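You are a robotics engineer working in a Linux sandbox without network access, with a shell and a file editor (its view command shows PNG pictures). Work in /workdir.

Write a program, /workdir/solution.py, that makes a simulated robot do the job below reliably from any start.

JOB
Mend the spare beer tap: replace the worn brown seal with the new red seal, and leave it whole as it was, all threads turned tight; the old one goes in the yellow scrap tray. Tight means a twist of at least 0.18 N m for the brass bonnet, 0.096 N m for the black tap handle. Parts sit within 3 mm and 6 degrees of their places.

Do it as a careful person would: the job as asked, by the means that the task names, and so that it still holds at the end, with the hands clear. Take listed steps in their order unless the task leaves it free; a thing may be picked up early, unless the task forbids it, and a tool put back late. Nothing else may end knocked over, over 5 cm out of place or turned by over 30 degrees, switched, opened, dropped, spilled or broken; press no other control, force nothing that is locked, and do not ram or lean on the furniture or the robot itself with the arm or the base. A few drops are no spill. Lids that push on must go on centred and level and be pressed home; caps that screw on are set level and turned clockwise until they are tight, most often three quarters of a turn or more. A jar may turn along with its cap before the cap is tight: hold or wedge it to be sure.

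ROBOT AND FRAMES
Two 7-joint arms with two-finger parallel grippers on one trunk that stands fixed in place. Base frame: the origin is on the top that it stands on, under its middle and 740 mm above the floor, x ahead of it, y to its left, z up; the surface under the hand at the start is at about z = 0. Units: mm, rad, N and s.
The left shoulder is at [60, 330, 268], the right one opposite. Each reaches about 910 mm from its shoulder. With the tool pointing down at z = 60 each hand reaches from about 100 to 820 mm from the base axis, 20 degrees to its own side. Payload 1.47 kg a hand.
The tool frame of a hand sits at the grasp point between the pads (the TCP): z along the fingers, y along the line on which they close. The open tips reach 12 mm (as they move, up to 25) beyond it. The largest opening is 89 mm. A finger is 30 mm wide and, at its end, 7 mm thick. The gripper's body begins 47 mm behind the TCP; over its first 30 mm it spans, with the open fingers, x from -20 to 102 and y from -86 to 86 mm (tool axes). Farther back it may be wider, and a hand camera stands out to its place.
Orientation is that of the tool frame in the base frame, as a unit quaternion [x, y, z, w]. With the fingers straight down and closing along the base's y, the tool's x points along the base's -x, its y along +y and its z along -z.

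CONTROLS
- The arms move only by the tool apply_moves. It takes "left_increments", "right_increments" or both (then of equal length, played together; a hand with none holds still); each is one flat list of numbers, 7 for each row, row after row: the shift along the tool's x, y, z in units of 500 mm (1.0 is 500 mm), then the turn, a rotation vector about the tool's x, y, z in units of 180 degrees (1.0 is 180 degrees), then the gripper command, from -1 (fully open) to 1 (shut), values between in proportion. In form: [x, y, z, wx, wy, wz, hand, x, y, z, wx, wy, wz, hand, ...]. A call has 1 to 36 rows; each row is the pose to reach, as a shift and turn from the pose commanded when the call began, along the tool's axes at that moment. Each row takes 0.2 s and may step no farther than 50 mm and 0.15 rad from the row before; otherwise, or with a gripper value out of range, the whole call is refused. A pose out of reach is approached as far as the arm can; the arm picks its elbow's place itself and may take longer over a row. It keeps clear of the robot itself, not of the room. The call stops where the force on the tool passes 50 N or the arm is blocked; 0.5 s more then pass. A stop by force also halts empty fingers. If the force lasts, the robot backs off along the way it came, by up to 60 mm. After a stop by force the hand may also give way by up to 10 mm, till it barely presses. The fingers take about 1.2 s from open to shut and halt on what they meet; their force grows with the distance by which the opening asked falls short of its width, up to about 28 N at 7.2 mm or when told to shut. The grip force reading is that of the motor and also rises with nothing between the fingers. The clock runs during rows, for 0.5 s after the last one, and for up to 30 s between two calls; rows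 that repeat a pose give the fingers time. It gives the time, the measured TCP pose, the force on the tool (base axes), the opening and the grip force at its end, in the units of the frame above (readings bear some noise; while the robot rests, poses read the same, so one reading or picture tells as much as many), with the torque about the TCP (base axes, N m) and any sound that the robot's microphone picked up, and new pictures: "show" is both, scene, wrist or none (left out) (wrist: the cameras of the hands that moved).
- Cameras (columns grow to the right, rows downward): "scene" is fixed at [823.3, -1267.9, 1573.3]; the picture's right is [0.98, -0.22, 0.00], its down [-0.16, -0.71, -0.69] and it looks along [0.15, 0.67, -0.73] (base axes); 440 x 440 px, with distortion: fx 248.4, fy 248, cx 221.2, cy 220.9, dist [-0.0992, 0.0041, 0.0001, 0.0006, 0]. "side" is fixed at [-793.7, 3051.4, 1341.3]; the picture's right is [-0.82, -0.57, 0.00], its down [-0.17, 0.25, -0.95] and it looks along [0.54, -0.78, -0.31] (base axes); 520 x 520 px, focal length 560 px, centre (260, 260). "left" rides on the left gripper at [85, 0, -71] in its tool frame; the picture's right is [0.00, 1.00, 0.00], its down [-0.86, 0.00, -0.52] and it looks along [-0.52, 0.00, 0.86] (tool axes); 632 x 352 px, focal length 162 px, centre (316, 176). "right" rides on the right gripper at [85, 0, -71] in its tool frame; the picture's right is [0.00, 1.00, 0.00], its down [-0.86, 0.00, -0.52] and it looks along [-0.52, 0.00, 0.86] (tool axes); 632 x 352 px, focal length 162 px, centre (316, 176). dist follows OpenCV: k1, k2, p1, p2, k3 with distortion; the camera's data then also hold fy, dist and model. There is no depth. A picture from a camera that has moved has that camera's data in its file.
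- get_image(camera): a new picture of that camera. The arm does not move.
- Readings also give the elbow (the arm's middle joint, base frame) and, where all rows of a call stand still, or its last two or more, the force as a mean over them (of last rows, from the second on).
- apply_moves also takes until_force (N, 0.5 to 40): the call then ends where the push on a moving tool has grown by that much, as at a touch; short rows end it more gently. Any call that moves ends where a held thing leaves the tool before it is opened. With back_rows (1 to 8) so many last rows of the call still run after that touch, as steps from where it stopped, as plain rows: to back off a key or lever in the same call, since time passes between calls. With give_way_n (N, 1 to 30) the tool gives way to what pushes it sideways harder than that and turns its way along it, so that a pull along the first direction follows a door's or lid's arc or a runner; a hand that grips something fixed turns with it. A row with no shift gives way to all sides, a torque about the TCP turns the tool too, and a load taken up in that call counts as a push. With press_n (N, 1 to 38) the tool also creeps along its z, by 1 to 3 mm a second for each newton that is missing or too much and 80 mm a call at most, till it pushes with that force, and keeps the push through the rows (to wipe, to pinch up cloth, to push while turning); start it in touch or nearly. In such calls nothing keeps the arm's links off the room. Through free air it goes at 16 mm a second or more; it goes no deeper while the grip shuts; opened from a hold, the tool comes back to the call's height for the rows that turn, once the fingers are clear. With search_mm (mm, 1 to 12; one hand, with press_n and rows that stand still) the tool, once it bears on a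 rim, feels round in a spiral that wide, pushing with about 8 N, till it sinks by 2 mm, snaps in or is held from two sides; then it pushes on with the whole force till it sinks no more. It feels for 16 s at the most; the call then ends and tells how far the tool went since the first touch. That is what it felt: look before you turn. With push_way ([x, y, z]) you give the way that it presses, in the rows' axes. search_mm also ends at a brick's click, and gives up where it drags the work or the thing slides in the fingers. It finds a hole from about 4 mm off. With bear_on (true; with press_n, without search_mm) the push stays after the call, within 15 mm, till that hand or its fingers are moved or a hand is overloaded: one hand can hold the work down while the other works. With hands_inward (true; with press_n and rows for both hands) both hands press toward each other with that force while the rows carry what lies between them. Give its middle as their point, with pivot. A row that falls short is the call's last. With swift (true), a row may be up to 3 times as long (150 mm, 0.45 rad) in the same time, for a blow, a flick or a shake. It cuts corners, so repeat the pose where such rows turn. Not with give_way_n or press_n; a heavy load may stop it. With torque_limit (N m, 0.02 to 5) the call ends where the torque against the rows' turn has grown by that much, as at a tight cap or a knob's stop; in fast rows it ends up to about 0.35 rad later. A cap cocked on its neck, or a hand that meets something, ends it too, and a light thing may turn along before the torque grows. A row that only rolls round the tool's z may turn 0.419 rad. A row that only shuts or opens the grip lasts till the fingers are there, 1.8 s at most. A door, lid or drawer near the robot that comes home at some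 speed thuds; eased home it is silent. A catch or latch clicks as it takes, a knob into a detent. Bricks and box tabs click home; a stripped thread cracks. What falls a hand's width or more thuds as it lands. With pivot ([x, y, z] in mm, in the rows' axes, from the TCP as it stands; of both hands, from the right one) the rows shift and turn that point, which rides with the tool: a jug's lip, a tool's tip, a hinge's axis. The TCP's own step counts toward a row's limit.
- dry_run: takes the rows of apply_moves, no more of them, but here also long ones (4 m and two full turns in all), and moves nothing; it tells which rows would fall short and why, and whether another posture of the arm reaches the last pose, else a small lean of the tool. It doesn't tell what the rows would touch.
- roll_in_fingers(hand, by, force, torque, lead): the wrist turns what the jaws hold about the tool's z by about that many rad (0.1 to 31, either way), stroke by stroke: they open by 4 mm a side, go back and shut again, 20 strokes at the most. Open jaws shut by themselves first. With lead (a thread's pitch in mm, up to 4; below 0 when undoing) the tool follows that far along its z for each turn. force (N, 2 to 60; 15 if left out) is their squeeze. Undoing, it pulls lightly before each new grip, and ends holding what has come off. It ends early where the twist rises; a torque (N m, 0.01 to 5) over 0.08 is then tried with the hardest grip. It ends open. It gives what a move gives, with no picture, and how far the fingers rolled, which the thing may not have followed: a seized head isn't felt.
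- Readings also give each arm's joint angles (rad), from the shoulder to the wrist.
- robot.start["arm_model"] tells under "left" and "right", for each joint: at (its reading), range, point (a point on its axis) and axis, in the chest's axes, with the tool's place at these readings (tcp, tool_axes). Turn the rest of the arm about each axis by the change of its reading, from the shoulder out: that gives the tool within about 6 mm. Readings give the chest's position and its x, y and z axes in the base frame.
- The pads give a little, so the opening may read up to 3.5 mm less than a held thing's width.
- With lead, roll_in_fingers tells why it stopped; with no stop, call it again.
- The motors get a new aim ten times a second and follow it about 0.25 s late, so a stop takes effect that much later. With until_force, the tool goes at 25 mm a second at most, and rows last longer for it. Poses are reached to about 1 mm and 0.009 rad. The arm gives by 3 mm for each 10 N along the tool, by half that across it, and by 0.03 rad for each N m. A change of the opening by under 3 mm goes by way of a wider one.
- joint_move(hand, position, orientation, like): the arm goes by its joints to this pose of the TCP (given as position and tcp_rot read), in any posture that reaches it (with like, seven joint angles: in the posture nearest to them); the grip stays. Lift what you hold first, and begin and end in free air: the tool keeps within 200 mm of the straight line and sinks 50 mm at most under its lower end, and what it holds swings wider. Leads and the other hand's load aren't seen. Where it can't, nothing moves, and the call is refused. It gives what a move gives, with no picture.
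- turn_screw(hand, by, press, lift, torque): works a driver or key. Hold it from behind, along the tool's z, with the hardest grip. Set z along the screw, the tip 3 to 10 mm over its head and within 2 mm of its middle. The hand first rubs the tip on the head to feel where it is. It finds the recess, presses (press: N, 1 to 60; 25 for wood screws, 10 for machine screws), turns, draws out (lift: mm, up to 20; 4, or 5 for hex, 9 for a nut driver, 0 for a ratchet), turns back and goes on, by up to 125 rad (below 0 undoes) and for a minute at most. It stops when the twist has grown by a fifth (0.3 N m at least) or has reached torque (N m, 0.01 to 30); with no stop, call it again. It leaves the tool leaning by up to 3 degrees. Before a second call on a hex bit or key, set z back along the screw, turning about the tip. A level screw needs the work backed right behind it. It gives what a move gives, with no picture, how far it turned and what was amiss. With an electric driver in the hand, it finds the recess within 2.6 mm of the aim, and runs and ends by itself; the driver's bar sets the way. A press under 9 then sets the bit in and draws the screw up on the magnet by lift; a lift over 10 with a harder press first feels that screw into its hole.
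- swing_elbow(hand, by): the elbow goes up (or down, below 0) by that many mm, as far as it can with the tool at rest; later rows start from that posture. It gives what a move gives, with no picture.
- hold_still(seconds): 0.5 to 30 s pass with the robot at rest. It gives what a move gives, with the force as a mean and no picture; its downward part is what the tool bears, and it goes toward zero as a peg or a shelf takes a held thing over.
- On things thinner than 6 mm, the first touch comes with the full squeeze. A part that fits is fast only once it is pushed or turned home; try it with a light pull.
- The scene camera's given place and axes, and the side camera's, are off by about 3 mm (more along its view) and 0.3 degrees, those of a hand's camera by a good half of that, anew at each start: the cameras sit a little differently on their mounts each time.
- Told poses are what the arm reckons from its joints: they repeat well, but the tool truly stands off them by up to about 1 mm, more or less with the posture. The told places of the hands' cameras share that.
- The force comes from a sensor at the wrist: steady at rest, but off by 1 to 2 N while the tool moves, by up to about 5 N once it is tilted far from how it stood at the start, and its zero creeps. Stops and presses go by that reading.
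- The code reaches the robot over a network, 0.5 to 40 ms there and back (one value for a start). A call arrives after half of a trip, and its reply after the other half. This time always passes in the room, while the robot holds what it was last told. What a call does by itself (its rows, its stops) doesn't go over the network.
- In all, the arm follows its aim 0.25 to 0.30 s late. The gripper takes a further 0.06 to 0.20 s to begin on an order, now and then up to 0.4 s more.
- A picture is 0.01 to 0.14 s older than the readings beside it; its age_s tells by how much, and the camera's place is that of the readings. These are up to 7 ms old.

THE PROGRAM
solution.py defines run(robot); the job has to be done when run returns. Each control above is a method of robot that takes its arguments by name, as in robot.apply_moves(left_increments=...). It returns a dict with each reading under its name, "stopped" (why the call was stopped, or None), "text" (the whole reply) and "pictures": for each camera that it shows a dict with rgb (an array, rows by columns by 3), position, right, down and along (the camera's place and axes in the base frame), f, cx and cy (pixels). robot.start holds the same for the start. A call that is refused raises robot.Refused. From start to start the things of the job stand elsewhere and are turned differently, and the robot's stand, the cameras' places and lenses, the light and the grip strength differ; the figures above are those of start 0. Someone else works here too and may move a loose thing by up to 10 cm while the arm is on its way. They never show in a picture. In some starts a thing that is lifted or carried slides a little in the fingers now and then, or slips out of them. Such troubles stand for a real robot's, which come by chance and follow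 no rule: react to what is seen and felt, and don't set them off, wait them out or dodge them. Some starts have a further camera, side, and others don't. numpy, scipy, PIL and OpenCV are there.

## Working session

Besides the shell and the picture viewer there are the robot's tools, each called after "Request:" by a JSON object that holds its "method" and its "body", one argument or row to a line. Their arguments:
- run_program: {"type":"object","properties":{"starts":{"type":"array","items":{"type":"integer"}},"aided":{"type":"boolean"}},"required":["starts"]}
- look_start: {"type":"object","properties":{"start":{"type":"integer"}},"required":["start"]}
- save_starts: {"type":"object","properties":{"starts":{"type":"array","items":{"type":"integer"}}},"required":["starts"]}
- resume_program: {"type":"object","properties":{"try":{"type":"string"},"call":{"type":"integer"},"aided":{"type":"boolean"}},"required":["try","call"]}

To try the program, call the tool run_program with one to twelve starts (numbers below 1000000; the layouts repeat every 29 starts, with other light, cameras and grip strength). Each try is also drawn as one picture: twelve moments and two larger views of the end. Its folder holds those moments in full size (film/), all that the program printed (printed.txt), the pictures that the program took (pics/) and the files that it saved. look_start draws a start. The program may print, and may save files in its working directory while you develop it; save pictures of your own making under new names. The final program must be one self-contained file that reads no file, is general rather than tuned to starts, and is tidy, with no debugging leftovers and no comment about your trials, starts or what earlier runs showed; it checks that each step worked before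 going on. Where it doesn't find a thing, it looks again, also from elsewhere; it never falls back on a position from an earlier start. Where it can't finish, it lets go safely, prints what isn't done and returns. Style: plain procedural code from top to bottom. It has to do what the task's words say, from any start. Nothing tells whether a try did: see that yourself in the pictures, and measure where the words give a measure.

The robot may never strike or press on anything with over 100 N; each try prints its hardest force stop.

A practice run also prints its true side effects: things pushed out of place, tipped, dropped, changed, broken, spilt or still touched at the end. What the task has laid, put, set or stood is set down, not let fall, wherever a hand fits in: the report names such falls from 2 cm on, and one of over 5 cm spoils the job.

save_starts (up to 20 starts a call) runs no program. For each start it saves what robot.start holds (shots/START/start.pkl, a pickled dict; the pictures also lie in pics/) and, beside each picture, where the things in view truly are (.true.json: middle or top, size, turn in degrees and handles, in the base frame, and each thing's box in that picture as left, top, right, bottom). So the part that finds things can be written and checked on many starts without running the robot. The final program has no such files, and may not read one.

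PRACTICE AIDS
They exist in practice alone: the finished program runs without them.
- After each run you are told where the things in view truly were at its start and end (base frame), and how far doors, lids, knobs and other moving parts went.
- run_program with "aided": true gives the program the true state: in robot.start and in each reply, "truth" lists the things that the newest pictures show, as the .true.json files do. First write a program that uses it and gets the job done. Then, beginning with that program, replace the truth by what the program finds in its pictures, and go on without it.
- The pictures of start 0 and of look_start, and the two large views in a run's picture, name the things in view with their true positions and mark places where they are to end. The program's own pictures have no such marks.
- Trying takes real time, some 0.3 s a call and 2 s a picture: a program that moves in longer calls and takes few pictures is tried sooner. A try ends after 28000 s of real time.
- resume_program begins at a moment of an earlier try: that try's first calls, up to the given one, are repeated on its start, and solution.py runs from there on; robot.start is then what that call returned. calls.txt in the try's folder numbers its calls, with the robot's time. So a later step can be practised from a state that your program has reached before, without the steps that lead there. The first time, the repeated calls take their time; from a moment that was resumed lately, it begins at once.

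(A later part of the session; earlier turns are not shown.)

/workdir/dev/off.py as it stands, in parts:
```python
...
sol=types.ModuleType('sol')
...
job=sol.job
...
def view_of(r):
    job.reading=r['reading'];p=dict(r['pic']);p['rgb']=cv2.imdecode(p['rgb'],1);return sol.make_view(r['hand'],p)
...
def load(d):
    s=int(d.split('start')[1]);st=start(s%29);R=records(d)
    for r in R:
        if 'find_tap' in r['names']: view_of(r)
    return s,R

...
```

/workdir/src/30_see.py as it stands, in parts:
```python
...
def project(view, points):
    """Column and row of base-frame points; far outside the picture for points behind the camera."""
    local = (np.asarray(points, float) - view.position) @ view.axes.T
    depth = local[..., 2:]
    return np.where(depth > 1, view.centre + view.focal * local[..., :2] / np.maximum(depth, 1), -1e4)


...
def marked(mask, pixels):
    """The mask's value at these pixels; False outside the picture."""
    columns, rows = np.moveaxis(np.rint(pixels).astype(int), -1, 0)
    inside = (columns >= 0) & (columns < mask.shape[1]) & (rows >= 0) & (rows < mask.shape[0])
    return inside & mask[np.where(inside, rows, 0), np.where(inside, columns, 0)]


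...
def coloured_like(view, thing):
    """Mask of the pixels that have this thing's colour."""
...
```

```bash
cd /workdir && for s in 21 8 25 10; do echo == $s; grep -n "#####\|SPOT\|REFUSED" runs/016_start$s/trace.txt | sed 's/array//g; s/  */ /g' | cut -c1-150 | sed -n 4,34p; done
```

```text
== 21
106:##### left [ 0.18 -2.26 -0.27 -0.14 0.49] [ 0.02 -0.23 -0.03 -0.07 0.19 -0.18 -0.16 0.16 -0.15 -0.03 0.05 0.05
137:##### Trying again: the bonnet slipped out of the fingers.
158:##### Trying again: the bonnet sticks on the stem.
176:##### Trying again: the bonnet slipped out of the fingers.
195: SPOT bonnet None true ([330.0, -110.0, 114.0], 0)
205: SPOT bonnet (([242.61, -44.11, 16.5 ]), ([-1., 0., 0.])) true ([240.0, -45.0, 14.0], 180)
206:##### Trying again: no hand could get at the bonnet.
222: SPOT bonnet None true ([240.0, -45.0, 14.0], 180)
232: SPOT bonnet (([241.31, -44.07, 16.5 ]), ([1., 0., 0.])) true ([240.0, -45.0, 14.0], 180)
233:##### Trying again: no hand could get at the bonnet.
249: SPOT bonnet None true ([240.0, -45.0, 14.0], 180)
259: SPOT bonnet None true ([240.0, -45.0, 14.0], 180)
269: SPOT bonnet None true ([240.0, -45.0, 14.0], 180)
273: REFUSED joint_move bonnet:look_round/travel/swing_to it found no way there; nothing moved
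278: SPOT bonnet None true ([240.0, -45.0, 14.0], 180)
288: SPOT bonnet (([237.48, -46.51, 13.5 ]), ([0., 0., 1.])) true ([240.0, -45.0, 14.0], 180)
297: SPOT bonnet (([240.91, -44.26, 13.5 ]), ([0., 0., 1.])) true ([240.0, -45.0, 14.0], 180)
300: SPOT bonnet (([240.5 , -44.47, 13.5 ]), ([0., 0., 1.])) true ([240.0, -45.0, 14.0], 180)
318: SPOT bonnet (([189.82, -29.81, 13.5 ]), ([0., 0., 1.])) true ([190.0, -31.0, 14.0], 180)
340: SPOT washer (([209.63, 90.89, 4. ]), ([0., 0., 1.])) true ([210.0, 90.0, 4.0], 0)
362: SPOT worn seal (([370.19, 42.73, 8. ]), ([0., 0., 1.])) true ([370.0, 42.0, 8.0], 0)
372: SPOT new seal (([323.74, 143.95, 4. ]), ([0., 0., 1.])) true ([324.0, 143.0, 4.0], 0)
375: SPOT new seal (([323.74, 143.98, 4. ]), ([0., 0., 1.])) true ([324.0, 143.0, 4.0], 0)
408: SPOT washer (([209.62, 90.84, 4. ]), ([0., 0., 1.])) true ([210.0, 90.0, 4.0], 0)
411: SPOT washer (([209.78, 91.03, 4. ]), ([0., 0., 1.])) true ([210.0, 90.0, 4.0], 0)
444: SPOT bonnet (([190.09, -29.85, 13.5 ]), ([0., 0., 1.])) true ([190.0, -31.0, 14.0], 180)
447: SPOT bonnet (([190.69, -29.32, 13.5 ]), ([0., 0., 1.])) true ([190.0, -31.0, 14.0], 180)
494:##### Trying again: the bonnet does not go down the stem.
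507: SPOT bonnet (([189.6 , -27.67, 13.5 ]), ([0., 0., 1.])) true ([190.0, -30.0, 72.0], 180)
517: SPOT bonnet (([117.25, -45.12, 13.5 ]), ([0., 0., 1.])) true ([117.0, -46.0, 14.0], 180)
518:##### Trying again: the bonnet does not lie as it was last seen.
== 8
91: REFUSED joint_move None:align_camera/travel/swing_to it found no way there; nothing moved
131: SPOT bonnet (([ 320.81, -191.53, 13.5 ]), ([0., 0., 1.])) true ([320.0, -191.0, 14.0], 0)
153: SPOT washer (([519.57, 329.98, 4. ]), ([0., 0., 1.])) true ([520.0, 330.0, 4.0], 0)
175: SPOT worn seal (([374.27, 264.91, 8. ]), ([0., 0., 1.])) true ([375.0, 265.0, 8.0], 0)
186: SPOT new seal (([180.09, 132.83, 4. ]), ([0., 0., 1.])) true ([180.0, 133.0, 4.0], 0)
189: SPOT new seal (([180.19, 132.64, 4. ]), ([0., 0., 1.])) true ([180.0, 133.0, 4.0], 0)
194:##### Trying again: the new seal needs a better grip for the tap.
208: SPOT new seal (([300.59, 189.14, 4. ]), ([0., 0., 1.])) true ([301.0, 189.0, 4.0], 0)
219: SPOT new seal (([299.76, 188.6 , 4. ]), ([0., 0., 1.])) true ([301.0, 189.0, 4.0], 0)
222: SPOT new seal (([299.91, 189.46, 4. ]), ([0., 0., 1.])) true ([301.0, 189.0, 4.0], 0)
245: SPOT washer (([519.8 , 329.83, 4. ]), ([0., 0., 1.])) true ([520.0, 330.0, 4.0], 0)
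248: SPOT washer (([520.2 , 329.99, 4. ]), ([0., 0., 1.])) true ([520.0, 330.0, 4.0], 0)
273: SPOT bonnet (([ 320.66, -191.53, 13.5 ]), ([0., 0., 1.])) true ([320.0, -191.0, 14.0], 0)
276: SPOT bonnet (([ 320.77, -191.93, 13.5 ]), ([0., 0., 1.])) true ([320.0, -191.0, 14.0], 0)
284:##### Trying again: the bonnet slipped out of the fingers.
302: SPOT bonnet None true ([320.0, -191.0, 14.0], 0)
312: SPOT bonnet (([ 283.95, -245.74, 13.5 ]), ([0., 0., 1.])) true ([286.0, -244.0, 14.0], 180)
320: SPOT bonnet (([ 286.06, -244.23, 13.5 ]), ([0., 0., 1.])) true ([286.0, -244.0, 14.0], 180)
323: SPOT bonnet (([ 286.58, -245.17, 13.5 ]), ([0., 0., 1.])) true ([286.0, -244.0, 14.0], 180)
370:##### Trying again: the bonnet does not go down the stem.
383: SPOT bonnet (([ 320.66, -189.41, 13.5 ]), ([0., 0., 1.])) true ([319.0, -189.0, 72.0], 179)
393: SPOT bonnet (([ 320.56, -189.3 , 13.5 ]), ([0., 0., 1.])) true ([319.0, -189.0, 72.0], 179)
396: SPOT bonnet (([ 320.38, -190.42, 13.5 ]), ([0., 0., 1.])) true ([319.0, -189.0, 72.0], 179)
443:##### Trying again: the bonnet does not go down the stem.
456: SPOT bonnet (([ 318.53, -192.05, 16.5 ]), ([0.97, 0.26, 0. ])) true ([319.0, -190.0, 14.0], 180)
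457:##### Trying again: the bonnet does not stand where it was put.
467: SPOT bonnet (([ 318.3 , -191.97, 16.5 ]), ([0.97, 0.26, 0. ])) true ([319.0, -190.0, 14.0], 180)
468:##### Trying again: the bonnet does not lie as it was last seen.
471:##### Trying again: no hand could get at the bonnet.
487: SPOT bonnet None true ([319.0, -190.0, 14.0], 180)
497: SPOT bonnet (([ 320.27, -191.69, 13.5 ]), ([0., 0., 1.])) true ([319.0, -190.0, 14.0], 180)
== 25
107:##### right [-1.55 1.48 -0.94 -0. -0.02] [-0.15 0.15 -0.09 0.03 -0.09 -0.17 0.07 -0.07 -0.07 -0.01 -0.22 -0.03
141:##### Trying again: the bonnet slipped out of the fingers.
159: SPOT bonnet None true ([280.0, 90.0, 114.0], 0)
169: SPOT bonnet (([444.71, 211.98, 16.5 ]), ([-0., -1., 0.])) true ([445.0, 211.0, 17.0], 90)
170:##### Trying again: no hand could get at the bonnet.
186: SPOT bonnet None true ([445.0, 211.0, 17.0], 90)
187: SPOT bonnet None true ([445.0, 211.0, 17.0], 90)
198: SPOT bonnet (([445.55, 211.62, 16.5 ]), ([ 0.13, -0.99, 0. ])) true ([445.0, 211.0, 17.0], 90)
199:##### Trying again: no hand could get at the bonnet.
216: SPOT bonnet None true ([445.0, 211.0, 17.0], 90)
217: SPOT bonnet None true ([445.0, 211.0, 17.0], 90)
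228: SPOT bonnet (([445.54, 211.82, 16.5 ]), ([ 0.13, -0.99, 0. ])) true ([445.0, 211.0, 17.0], 90)
229:##### Trying again: no hand could get at the bonnet.
232: REFUSED joint_move bonnet:go_over_tap/travel/swing_to it found no way there; nothing moved
233:##### Stopped, because the tap is out of reach. Not done: take off the bonnet; take off the washer; lay the worn seal in the scrap tray; put on th
== 10
107:##### right [ 1.6 0.92 -3.91 -0.01 0.33] [ 0.16 0.09 -0.39 -0.25 0.06 -0.17 -0.26 -0.19 -0.42 0.09 0.3 0.2
151: SPOT bonnet (([349.25, -99.74, 13.5 ]), ([0., 0., 1.])) true ([350.0, -99.0, 14.0], 0)
170:##### Trying again: the washer slipped out of the fingers.
197: SPOT washer None true ([190.0, -40.0, 64.0], 1)
207: SPOT washer (([190.42, -40.64, 4. ]), ([0., 0., 1.])) true ([190.0, -39.0, 4.0], 0)
215: SPOT washer (([189.93, -39.09, 4. ]), ([0., 0., 1.])) true ([190.0, -39.0, 4.0], 0)
218: SPOT washer (([189.38, -38.42, 11. ]), ([ 0.99, -0.13, 0. ])) true ([190.0, -39.0, 4.0], 0)
219:##### Trying again: the washer does not lie as it was last seen.
229: SPOT washer (([189.94, -39.25, 4. ]), ([0., 0., 1.])) true ([190.0, -39.0, 4.0], 0)
232: SPOT washer (([189.35, -39.24, 4. ]), ([0., 0., 1.])) true ([190.0, -39.0, 4.0], 0)
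250: SPOT washer (([190.32, -40.03, 4. ]), ([0., 0., 1.])) true ([191.0, -40.0, 4.0], 0)
272: SPOT worn seal (([307.73, 122.56, 8. ]), ([0., 0., 1.])) true ([309.0, 122.0, 8.0], 0)
284: SPOT new seal (([319.49, -9.56, 4. ]), ([0., 0., 1.])) true ([320.0, -10.0, 4.0], 0)
287: SPOT new seal (([319.59, -9.46, 4. ]), ([0., 0., 1.])) true ([320.0, -10.0, 4.0], 0)
292:##### Trying again: the new seal needs a better grip for the tap.
306: SPOT new seal (([370.02, 280.39, 4. ]), ([0., 0., 1.])) true ([369.0, 280.0, 4.0], 0)
339: SPOT new seal (([369.24, 280.08, 4. ]), ([0., 0., 1.])) true ([369.0, 280.0, 4.0], 0)
342: SPOT new seal (([369.05, 280.33, 4. ]), ([0., 0., 1.])) true ([369.0, 280.0, 4.0], 0)
347:##### Trying again: the new seal needs a better grip for the tap.
361: SPOT new seal (([371.07, 279.74, 4. ]), ([0., 0., 1.])) true ([371.0, 279.0, 4.0], 0)
394: SPOT new seal (([370.96, 279.78, 4. ]), ([0., 0., 1.])) true ([371.0, 279.0, 4.0], 0)
397: SPOT new seal (([370.61, 279.88, 4. ]), ([0., 0., 1.])) true ([371.0, 279.0, 4.0], 0)
402:##### Trying again: the new seal needs a better grip for the tap.
416: SPOT new seal (([370.25, 280.06, 4. ]), ([0., 0., 1.])) true ([371.0, 280.0, 4.0], 0)
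449: SPOT new seal (([370.28, 279.62, 4. ]), ([0., 0., 1.])) true ([371.0, 280.0, 4.0], 0)
452: SPOT new seal None true ([307.0, 327.0, 4.0], 0)
453:##### Trying again: the new seal is not to be seen where it was.
456: SPOT new seal None true ([307.0, 327.0, 4.0], 0)
458: SPOT new seal None true ([307.0, 327.0, 4.0], 0)
468: SPOT new seal (([307.01, 327.85, 4. ]), ([0., 0., 1.])) true ([307.0, 327.0, 4.0], 0)
496: SPOT new seal (([307.32, 327.54, 4. ]), ([0., 0., 1.])) true ([307.0, 327.0, 4.0], 0)
```

```bash
cd /workdir && cat dev/mont.py && cat > dev/t18.py <<'E'
from off import *
ims=[]
for s in (21,8,25,17):
    d=f'/workdir/runs/016_start{s}';s,R=load(d);k=0;last=None
    for r in R:
        t=r['truth'].get('bonnet')
        if not t or t['centre'][2]>30 or r['held']=='bonnet' or r['part']!='bonnet': continue
        v=view_of(r);c=sol.project(v,np.array(t['centre']))
        if not sol.marked(v.free,c): continue
        dist=np.linalg.norm(v.position-t['centre'])
        if dist>250 and (k>=3 and s!=25): continue
        n=int(11000/dist)
        im=cv2.resize(cv2.getRectSubPix(v.rgb,(n,n),tuple(map(float,c))),(200,200),interpolation=cv2.INTER_CUBIC)
        cv2.putText(im,f"{s}:{r['n']} t{t['tilt']} d{dist:.0f}",(2,12),0,.45,(255,255,255));ims.append(im);k+=1
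        if k>=6:break
    while len(ims)%6: ims.append(np.zeros((200,200,3),np.uint8))
cv2.imwrite('/workdir/view/b18.png',np.vstack([np.hstack(ims[i:i+6]) for i in range(0,len(ims),6)])[...,::-1])
E
cd dev && python3 t18.py
```

```text
import sys
from PIL import Image
def mont(files,cols,out,scale=1,crop=None):
    ims=[Image.open(f).convert('RGB') if isinstance(f,str) else Image.fromarray(f) for f in files]
    if crop: ims=[i.crop(crop) for i in ims]
    ims=[i.resize((int(i.width*scale),int(i.height*scale)),Image.LANCZOS) for i in ims]
    w=max(i.width for i in ims);h=max(i.height for i in ims)
    M=Image.new('RGB',(w*cols,h*((len(ims)+cols-1)//cols)))
    for k,i in enumerate(ims): M.paste(i,((k%cols)*w,(k//cols)*h))
    M.save(out)
if __name__=='__main__':
    out=sys.argv[1];cols=int(sys.argv[2]);scale=float(sys.argv[3]);crop=None if sys.argv[4]=='-' else tuple(map(int,sys.argv[4].split(',')))
    mont(sys.argv[5:],cols,out,scale,crop)
```

View /workdir/view/b18.png

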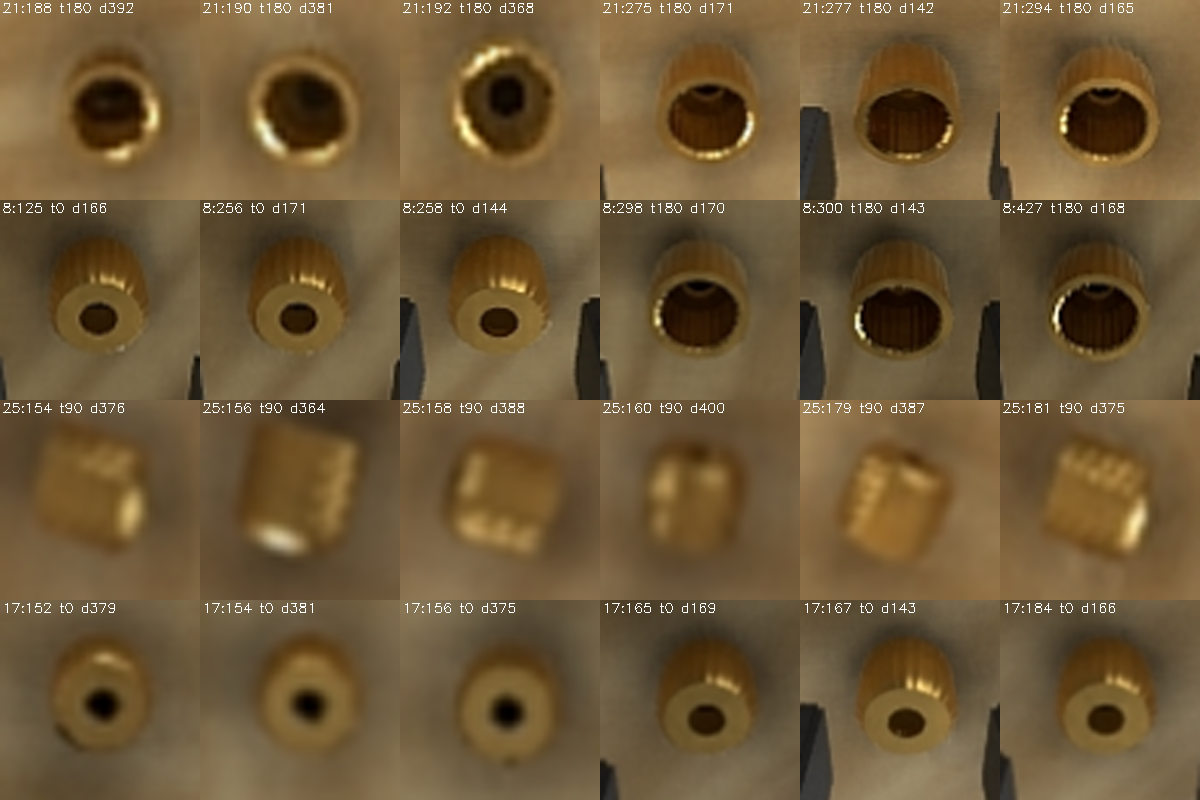

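```bash
cd /workdir && sed -n 218,233p runs/016_start25/trace.txt | cut -c1-150; echo; sed -n 84,94p runs/016_start8/trace.txt | cut -c1-150; echo; sed -n 306,318p runs/016_start10/trace.txt | cut -c1-230; grep -c "fall short" runs/016*/trace.txt; python3 - <<'E'
import sys;sys.path.insert(0,'/workdir/dev')
from off import *
s,R=load('/workdir/runs/016_start25')
print([r['truth']['bonnet'] for r in R if 'bonnet' in r['truth']][-1])
for h in sol.HANDS: print(h,job.arms[h]['range'].T, job.arms[h]['point'], job.arms[h]['axis'][0])
E
```

```text
202 378.5 r bonnet:stand_aside/swing_to/withdraw [280.2, 89.9, 289.7] e 0.2 -177.8 F [0.1, -0.1, -0.8] Mz 0.01 op 35.6 0.1  
203 382.0 r bonnet:travel/stand_aside/swing_to [159.7, -750.0, 399.8] e -0.1 103.4 F [0.0, -0.1, -0.4] Mz 0.0 op 35.6 0.0  
204 385.4 l bonnet:look_round/travel/swing_to [399.9, 200.3, 310.2] e 0.1 27.3 F [-0.4, 0.2, -0.4] Mz 0.0 op 60.1 0.1  
205 PIC l bonnet:search/look_round/look true [445.0, 211.0, 17.0] yaw -89.0 tilt 90 in tool [-45.7 -10.7 293.1]
206 387.9 l bonnet:look_round/travel/swing_to [399.9, 200.5, 309.7] e 0.1 113.1 F [-0.1, -0.3, -0.3] Mz 0.01 op 60.1 0.1  
207 PIC l bonnet:search/look_round/look true [445.0, 211.0, 17.0] yaw -89.0 tilt 90 in tool [  7.5 -45.3 292.8]
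208 390.5 l bonnet:look_round/travel/swing_to [400.0, 199.5, 310.1] e 0.1 -155.0 F [-0.1, 0.3, -0.4] Mz -0.01 op 60.1 0.0  
209 PIC l bonnet:search/look_round/look true [445.0, 211.0, 17.0] yaw -89.0 tilt 90 in tool [ 45.2   7.9 293.2]
210 393.0 l bonnet:look_round/travel/swing_to [400.4, 199.4, 309.9] e -0.0 -69.2 F [-0.3, 0.4, -0.4] Mz 0.01 op 60.1 0.2  
211 PIC l bonnet:search/look_round/look true [445.0, 211.0, 17.0] yaw -89.0 tilt 90 in tool [ -4.8  45.  293. ]
   SPOT bonnet (array([445.54, 211.82,  16.5 ]), array([ 0.13, -0.99,  0.  ])) true ([445.0, 211.0, 17.0], 90)
##### Trying again: no hand could get at the bonnet.
212 394.8 r bonnet:regain_from_stem/lower_round/set_jaws [160.2, -749.9, 399.7] e -0.1 103.4 F [0.1, 0.0, -0.4] Mz 0.0 op 46.4 0.1  
213 398.1 l bonnet:travel/stand_aside/swing_to [159.4, 750.0, 400.5] e 0.0 -103.2 F [-0.1, 0.4, -0.2] Mz 0.0 op 60.1 0.0  
  REFUSED joint_move bonnet:go_over_tap/travel/swing_to it found no way there; nothing moved
##### Stopped, because the tap is out of reach. Not done: take off the bonnet; take off the washer; lay the worn seal in the scrap tray; put on the ne

82 PIC r None:align_cameras/align_camera/look 
83 157.6 r None:align_cameras/align_camera [280.1, 89.9, 154.9] e -0.0 2.6 F [0.1, 0.1, -0.1] Mz 0.01 op 60.0 0.0  
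84 PIC r None:align_cameras/align_camera/look 
##### right [ 0.88  3.13 -2.65  0.23 -0.24] [ 0.09  0.31 -0.27  0.07 -0.09  0.2   0.07 -0.23 -0.13 -0.19  0.09 -0.02
  0.39  0.14 -0.22]
85 159.3 r None:stand_aside/swing_to/withdraw [280.1, 89.9, 290.4] e -0.0 2.5 F [0.0, 0.3, -0.1] Mz 0.0 op 60.0 0.1  
86 162.8 r None:travel/stand_aside/swing_to [159.6, -750.5, 399.9] e -0.1 103.2 F [-0.1, 0.2, -0.1] Mz 0.0 op 60.0 0.0  
  REFUSED joint_move None:align_camera/travel/swing_to it found no way there; nothing moved
87 164.1 l bonnet:unscrew/lower_round/set_jaws [159.9, 750.3, 400.1] e 0.1 -103.2 F [0.1, 0.0, 0.2] Mz 0.0 op 46.4 0.0  
88 167.3 l bonnet:go_over_tap/travel/swing_to [279.9, 89.8, 289.8] e 0.0 132.5 F [0.1, -0.1, -0.3] Mz 0.0 op 46.4 0.1  
89 169.1 l bonnet:unscrew/lower_round/go_over_tap [279.6, 90.0, 177.9] e 0.0 132.6 F [0.7, 0.0, 0.0] Mz 0.0 op 46.4 0.0  

   SPOT new seal (array([370.02, 280.39,   4.  ]), array([0., 0., 1.])) true ([369.0, 280.0, 4.0], 0)
286 490.6 l None:free_hands/withdraw [424.3, 280.4, 119.5] e -34.2 179.8 F [-0.1, 0.5, -0.6] Mz 0.03 op 35.2 0.0  
287 492.3 l None:free_hands/withdraw [423.9, 280.1, 289.7] e -34.2 179.8 F [-0.4, 0.6, -0.6] Mz 0.04 op 35.2 0.1  
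288 493.3 r new seal:pick_up/come_near/set_jaws [159.9, -750.0, 399.8] e 0.1 103.4 F [0.0, -0.2, -0.5] Mz 0.01 op 35.2 0.0  
289 496.4 l new seal:travel/stand_aside/swing_to [161.3, 750.0, 399.5] e 0.0 -103.4 F [0.0, 0.4, -0.4] Mz -0.01 op 35.2 0.1  
290 497.2 r new seal:pick_up/come_near/set_jaws [159.8, -750.0, 399.9] e 0.1 103.4 F [0.2, -0.3, -0.6] Mz 0.0 op 35.2 0.0  
291 497.9 r new seal:pick_up/come_near/set_jaws [159.8, -750.0, 399.8] e 0.1 103.4 F [0.1, -0.6, -0.5] Mz 0.01 op 35.2 0.1  
292 498.7 r new seal:pick_up/come_near/set_jaws [159.8, -750.0, 399.8] e 0.1 103.4 F [0.3, -0.8, -0.6] Mz 0.0 op 35.2 0.1  
293 499.4 r new seal:pick_up/come_near/set_jaws [159.8, -750.0, 399.9] e 0.1 103.4 F [0.3, -0.4, -0.7] Mz 0.0 op 35.2 0.0  
294 500.2 r new seal:pick_up/come_near/set_jaws [159.8, -750.0, 399.8] e 0.1 103.4 F [0.1, -0.5, -0.7] Mz 0.0 op 35.2 0.0  
295 500.9 r new seal:pick_up/come_near/set_jaws [159.8, -750.0, 399.9] e 0.1 103.4 F [-0.1, -0.2, -0.5] Mz 0.0 op 35.2 0.1  
296 501.7 r new seal:pick_up/come_near/set_jaws [159.8, -750.0, 399.9] e 0.1 103.4 F [0.2, -0.2, -0.5] Mz 0.0 op 35.2 0.1  
297 502.4 r new seal:pick_up/come_near/set_jaws [159.8, -750.0, 399.9] e 0.1 103.4 F [0.2, -0.3, -0.7] Mz 0.0 op 35.2 0.1  
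runs/016_start10/trace.txt:0
runs/016_start14/trace.txt:1
runs/016_start17/trace.txt:1
runs/016_start21/trace.txt:0
runs/016_start25/trace.txt:0
runs/016_start8/trace.txt:0
{'name': 'brass bonnet', 'centre': [445.0, 211.0, 17.0], 'size': [34.0, 34.0, 27.0], 'yaw': -89.0, 'tilt': 90, 'foot_top_z': [-6.0, 40.0]}
right [[-3.05 -2.02 -3.05 -0.05 -3.05 -1.66 -3.05]
 [ 3.05  2.06  3.05  3.16  3.05  3.11  3.05]] [[  60.  -330.     0. ]
 [  60.  -330.     0. ]
 [  43.  -348.5  292. ]
 [  74.7 -306.9  296.4]
 [ 273.9  -44.4  417.9]
 [ 273.9  -44.4  417.9]
 [ 319.9   16.   320.9]] [0. 0. 1.]
left [[-3.05 -2.02 -3.05 -0.05 -3.05 -1.66 -3.05]
 [ 3.05  2.06  3.05  3.16  3.05  3.11  3.05]] [[ 60.  330.    0. ]
 [ 60.  330.    0. ]
 [-63.2 455.4 234.4]
 [-25.6 435.3 265. ]
 [240.  285.5 439.2]
 [240.  285.5 439.2]
 [304.9 245.7 342.3]] [ 0.  0. -1.]
```

```bash
cd /workdir && sed -n 131,177p runs/016_start21/trace.txt | sed 's/regain_from_stem/RFS/; s/Mz [-0-9.]* //' | cut -c1-160; sed -n 137,141p runs/016_start25/trace.txt | cut -c1-260;  sed -n 281,283p runs/016_start8/trace.txt | cut -c1-200
```

```text
125 232.5 l bonnet:take_off/unscrew/grip_anew [329.9, -108.8, 134.4] e -0.2 -20.9 F [0.3, -0.3, 0.2] op 46.0 0.0  
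126 233.9 l bonnet:grip_anew/shut_on/set_jaws [329.7, -109.5, 134.4] e -0.1 -21.0 F [-0.3, -2.2, 0.3] op 33.5 27.4  
127 241.4 l bonnet:take_off/unscrew [330.2, -109.1, 135.5] e 0.1 -95.8 F [0.3, -0.6, 0.7] op 33.5 27.7  
128 242.5 l bonnet:take_off/unscrew/comes_away [330.1, -109.0, 138.5] e 0.1 -95.9 F [0.2, -0.5, -0.5] op 33.5 27.7  
129 246.4 l bonnet:take_off/lift_off_stem [330.0, -109.4, 188.9] e 0.1 -95.9 F [0.3, -0.4, -0.7] op 33.2 28.2  
130 248.1 l bonnet:travel/swing_to/withdraw [329.9, -109.1, 290.1] e 0.1 -95.9 F [0.2, -0.6, 0.4] op 0.0 15.3  
##### Trying again: the bonnet slipped out of the fingers.
131 249.2 l None:free_hands/release/set_jaws [329.9, -109.1, 290.1] e 0.1 -95.9 F [0.3, -0.6, 0.4] op 12.8 0.0  
132 250.5 l bonnet:RFS/lower_round/set_jaws [329.9, -109.1, 290.0] e 0.1 -95.9 F [0.2, -0.5, 0.4] op 46.0 0.2  
133 254.0 l bonnet:go_over_tap/travel/swing_to [329.7, -109.3, 290.0] e -0.2 121.6 F [0.1, -0.4, 0.5] op 46.0 0.0  
134 255.3 l bonnet:RFS/lower_round/go_over_tap [330.2, -109.4, 289.8] e -0.1 -179.8 F [0.2, -0.5, 0.4] op 46.0 0.1  
135 256.9 l bonnet:RFS/lower_round/go_over_tap [329.7, -109.2, 199.9] e -0.1 179.9 F [0.1, -0.4, 0.5] op 46.0 0.0  
136 260.0 l bonnet:RFS/lower_round [330.0, -109.1, 153.1] e -0.1 179.9 F [-0.1, -0.4, 0.2] op 46.0 0.0  
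137 261.7 l bonnet:RFS/shut_on/set_jaws [330.9, -109.8, 157.4] e 0.1 -180.0 F [-0.2, 1.2, 8.0] op 10.0 27.5  
138 263.3 l bonnet:RFS/release/set_jaws [330.9, -109.8, 157.5] e 0.0 -180.0 F [0.3, -0.6, 0.8] op 22.8 0.1  
139 264.8 l bonnet:RFS/lower_round/withdraw [329.5, -108.8, 289.5] e 0.0 -180.0 F [0.1, -0.7, 0.1] op 22.8 0.2  
140 265.9 l bonnet:RFS/lower_round/set_jaws [329.6, -109.3, 290.0] e 0.1 -180.0 F [0.3, -0.6, 0.3] op 45.6 0.1  
141 267.8 l bonnet:go_over_tap/travel/swing_to [330.4, -109.7, 290.0] e 0.1 121.4 F [0.0, -0.5, 0.4] op 45.6 0.1  
142 269.1 l bonnet:RFS/lower_round/go_over_tap [330.0, -109.7, 289.7] e 0.0 179.9 F [0.1, -0.4, 0.2] op 45.6 0.1  
143 270.9 l bonnet:RFS/lower_round/go_over_tap [330.2, -109.4, 182.6] e 0.0 179.8 F [0.3, -0.4, 0.2] op 45.6 0.0  
144 274.0 l bonnet:RFS/lower_round [329.9, -109.1, 135.7] e 0.0 179.8 F [0.0, -0.6, 0.4] op 45.6 0.1  
145 275.3 l bonnet:RFS/shut_on/set_jaws [329.6, -109.7, 135.9] e 0.1 179.8 F [0.4, -2.9, 0.2] op 33.2 27.6  
146 276.5 l bonnet:RFS/lift_off_stem [329.7, -109.7, 135.8] e 0.1 179.8 F [1.7, -3.8, 0.5] op 33.5 27.6 TOUCH 
147 277.7 l bonnet:RFS/lift_off_stem [329.9, -109.7, 135.5] e 0.0 179.9 F [0.7, -1.9, 0.4] op 33.2 27.7 TOUCH 
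148 278.8 l bonnet:RFS/lift_off_stem [329.7, -109.9, 135.2] e -0.1 179.9 F [0.9, -2.8, 0.4] op 33.2 27.9 TOUCH 
149 280.0 l bonnet:RFS/lift_off_stem [329.7, -109.9, 134.8] e 0.1 179.8 F [1.1, -2.3, 0.4] op 33.2 28.0 TOUCH 
150 281.1 l bonnet:lift_off_stem/release/set_jaws [329.5, -109.5, 135.3] e 0.1 179.8 F [0.3, -0.3, 0.3] op 46.4 0.1  
##### Trying again: the bonnet sticks on the stem.
151 282.8 l None:free_hands/withdraw [329.9, -108.7, 290.6] e 0.1 179.9 F [0.0, -0.5, 0.2] op 46.4 0.0  
152 283.6 l bonnet:unscrew/lower_round/set_jaws [330.0, -109.0, 290.7] e 0.1 179.8 F [0.2, -0.6, 0.2] op 46.4 0.1  
153 285.4 l bonnet:go_over_tap/travel/swing_to [329.8, -109.0, 290.2] e 0.1 121.7 F [0.3, -0.2, 0.1] op 46.4 0.1  
154 287.1 l bonnet:unscrew/lower_round/go_over_tap [329.5, -108.8, 177.2] e 0.1 121.7 F [0.3, -0.9, 0.4] op 46.4 0.0  
155 290.3 l bonnet:take_off/unscrew/lower_round [330.1, -109.0, 130.9] e 0.1 121.7 F [0.4, -0.4, 0.6] op 46.4 0.0  
156 292.3 l bonnet:take_off/unscrew/grip_anew [329.6, -109.1, 130.7] e -0.2 -21.1 F [0.0, -0.4, 0.1] op 46.4 0.1  
157 293.6 l bonnet:grip_anew/shut_on/set_jaws [329.9, -109.7, 131.5] e -0.1 -20.9 F [-0.2, -0.2, 2.9] op 32.8 27.8  
158 301.2 l bonnet:take_off/unscrew [330.0, -109.3, 131.9] e -0.2 -96.2 F [0.3, -0.5, 0.7] op 33.5 27.2  
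159 302.3 l bonnet:take_off/unscrew/comes_away [330.3, -109.2, 134.6] e -0.2 -95.8 F [0.4, -0.6, -0.5] op 33.5 27.5  
160 306.6 l bonnet:take_off/lift_off_stem [329.9, -109.5, 188.5] e -0.2 -95.8 F [0.3, -0.5, -0.5] op 33.5 27.8  
161 308.3 l bonnet:travel/swing_to/withdraw [329.4, -108.6, 290.0] e -0.1 -95.8 F [0.4, -0.6, -0.7] op 33.5 27.9  
162 311.9 l bonnet:approach/travel/swing_to [189.6, -28.8, 289.6] e 0.1 105.0 F [0.5, -0.7, -0.2] op 33.5 27.7  
163 DRY bonnet:set_down/approach/in_reach every row is in reach
164 313.4 l bonnet:stand_on_table/set_down/approach [190.5, -28.7, 150.0] e 0.2 105.1 F [0.6, -0.7, -0.2] op 33.5 27.6  
165 314.7 l bonnet:stand_on_table/set_down/approach [190.1, -28.7, 133.6] e 0.1 105.1 F [0.4, -0.7, -0.3] op 33.5 27.6  
166 317.2 l bonnet:stand_on_table/set_down/approach [190.1, -28.9, 91.2] e 0.1 105.1 F [0.4, -0.6, 0.5] op 0.0 21.5 stopped in row 10 (left hand): the held thin
167 318.7 l bonnet:stand_on_table/set_down/approach [190.1, -28.9, 91.3] e 0.1 105.1 F [0.5, -0.5, 0.5] op 0.0 21.2  
##### Trying again: the bonnet slipped out of the fingers.
168 319.8 l None:free_hands/release/set_jaws [190.1, -28.9, 91.2] e 0.1 105.1 F [0.4, -0.6, 0.8] op 12.8 0.0  
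131 253.5 r bonnet:travel/swing_to/withdraw [280.4, 89.6, 290.4] e -0.1 24.7 F [-0.2, -0.7, -1.0] Mz 0.0 op 33.5 27.9  
132 256.8 r bonnet:approach/travel/swing_to [360.2, 210.1, 289.6] e -0.1 -104.8 F [0.3, 0.0, -0.9] Mz 0.0 op 33.5 27.5  
133 DRY bonnet:set_down/approach/in_reach every row is in reach
134 258.5 r bonnet:stand_on_table/set_down/approach [359.9, 210.1, 149.8] e -0.1 -104.8 F [0.1, -0.1, -0.3] Mz 0.0 op 7.6 1.8  ['heard: thud']
##### Trying again: the bonnet slipped out of the fingers.
263 479.9 l bonnet:travel/swing_to/withdraw [320.6, -191.8, 120.1] e 0.1 120.0 F [0.5, -0.4, -0.4] Mz 0.0 op 32.8 0.0  ['heard: thud']
264 481.1 l bonnet:travel/swing_to/withdraw [320.2, -191.6, 168.6] e 0.3 120.0 F [0.4, -1.8, -0.9] Mz -0.01 op 0.0 16.3 stopped in row 4 (left hand): the held thing left the tool; the commanded pose i
265 482.6 l bonnet:travel/swing_to/withdraw [320.2, -191.1, 168.0] e 0.1 120.0 F [0.5, -0.1, -0.3] Mz 0.0 op 0.0 16.1  
```

```bash
cd /workdir/dev && cat > t18.py <<'E'
from off import *
ims=[]
for s,ns in ((21,(188,192,277)),(8,(258,300)),(25,(154,156,160)),(17,(154,))):
    d=f'/workdir/runs/016_start{s}';s,R=load(d)
    for r in R:
        if r['n'] not in ns: continue
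        t=r['truth'].get('bonnet')
        v=view_of(r);c=sol.project(v,np.array(t['centre']))
        dist=np.linalg.norm(v.position-t['centre'])
        n=int(11000/dist)
        f=lambda a:cv2.resize(cv2.getRectSubPix(a,(n,n),tuple(map(float,np.rint(c)+.5*(1-n%2)))),(140,140),interpolation=0)
        g=lambda a:np.dstack([np.clip(a,0,255).astype(np.uint8)]*3)
        ims.append(np.vstack([f(v.rgb),f(g(sol.coloured_like(v,'bonnet')*255)),f(g((v.light>-.6)*128+(v.light>-.9)*127)),f(g(128-v.blue*200)),f(g(128+v.red*300))]))
cv2.imwrite('/workdir/view/b18.png',np.hstack(ims)[...,::-1])
E
python3 t18.py
```

```text
(no output)
```

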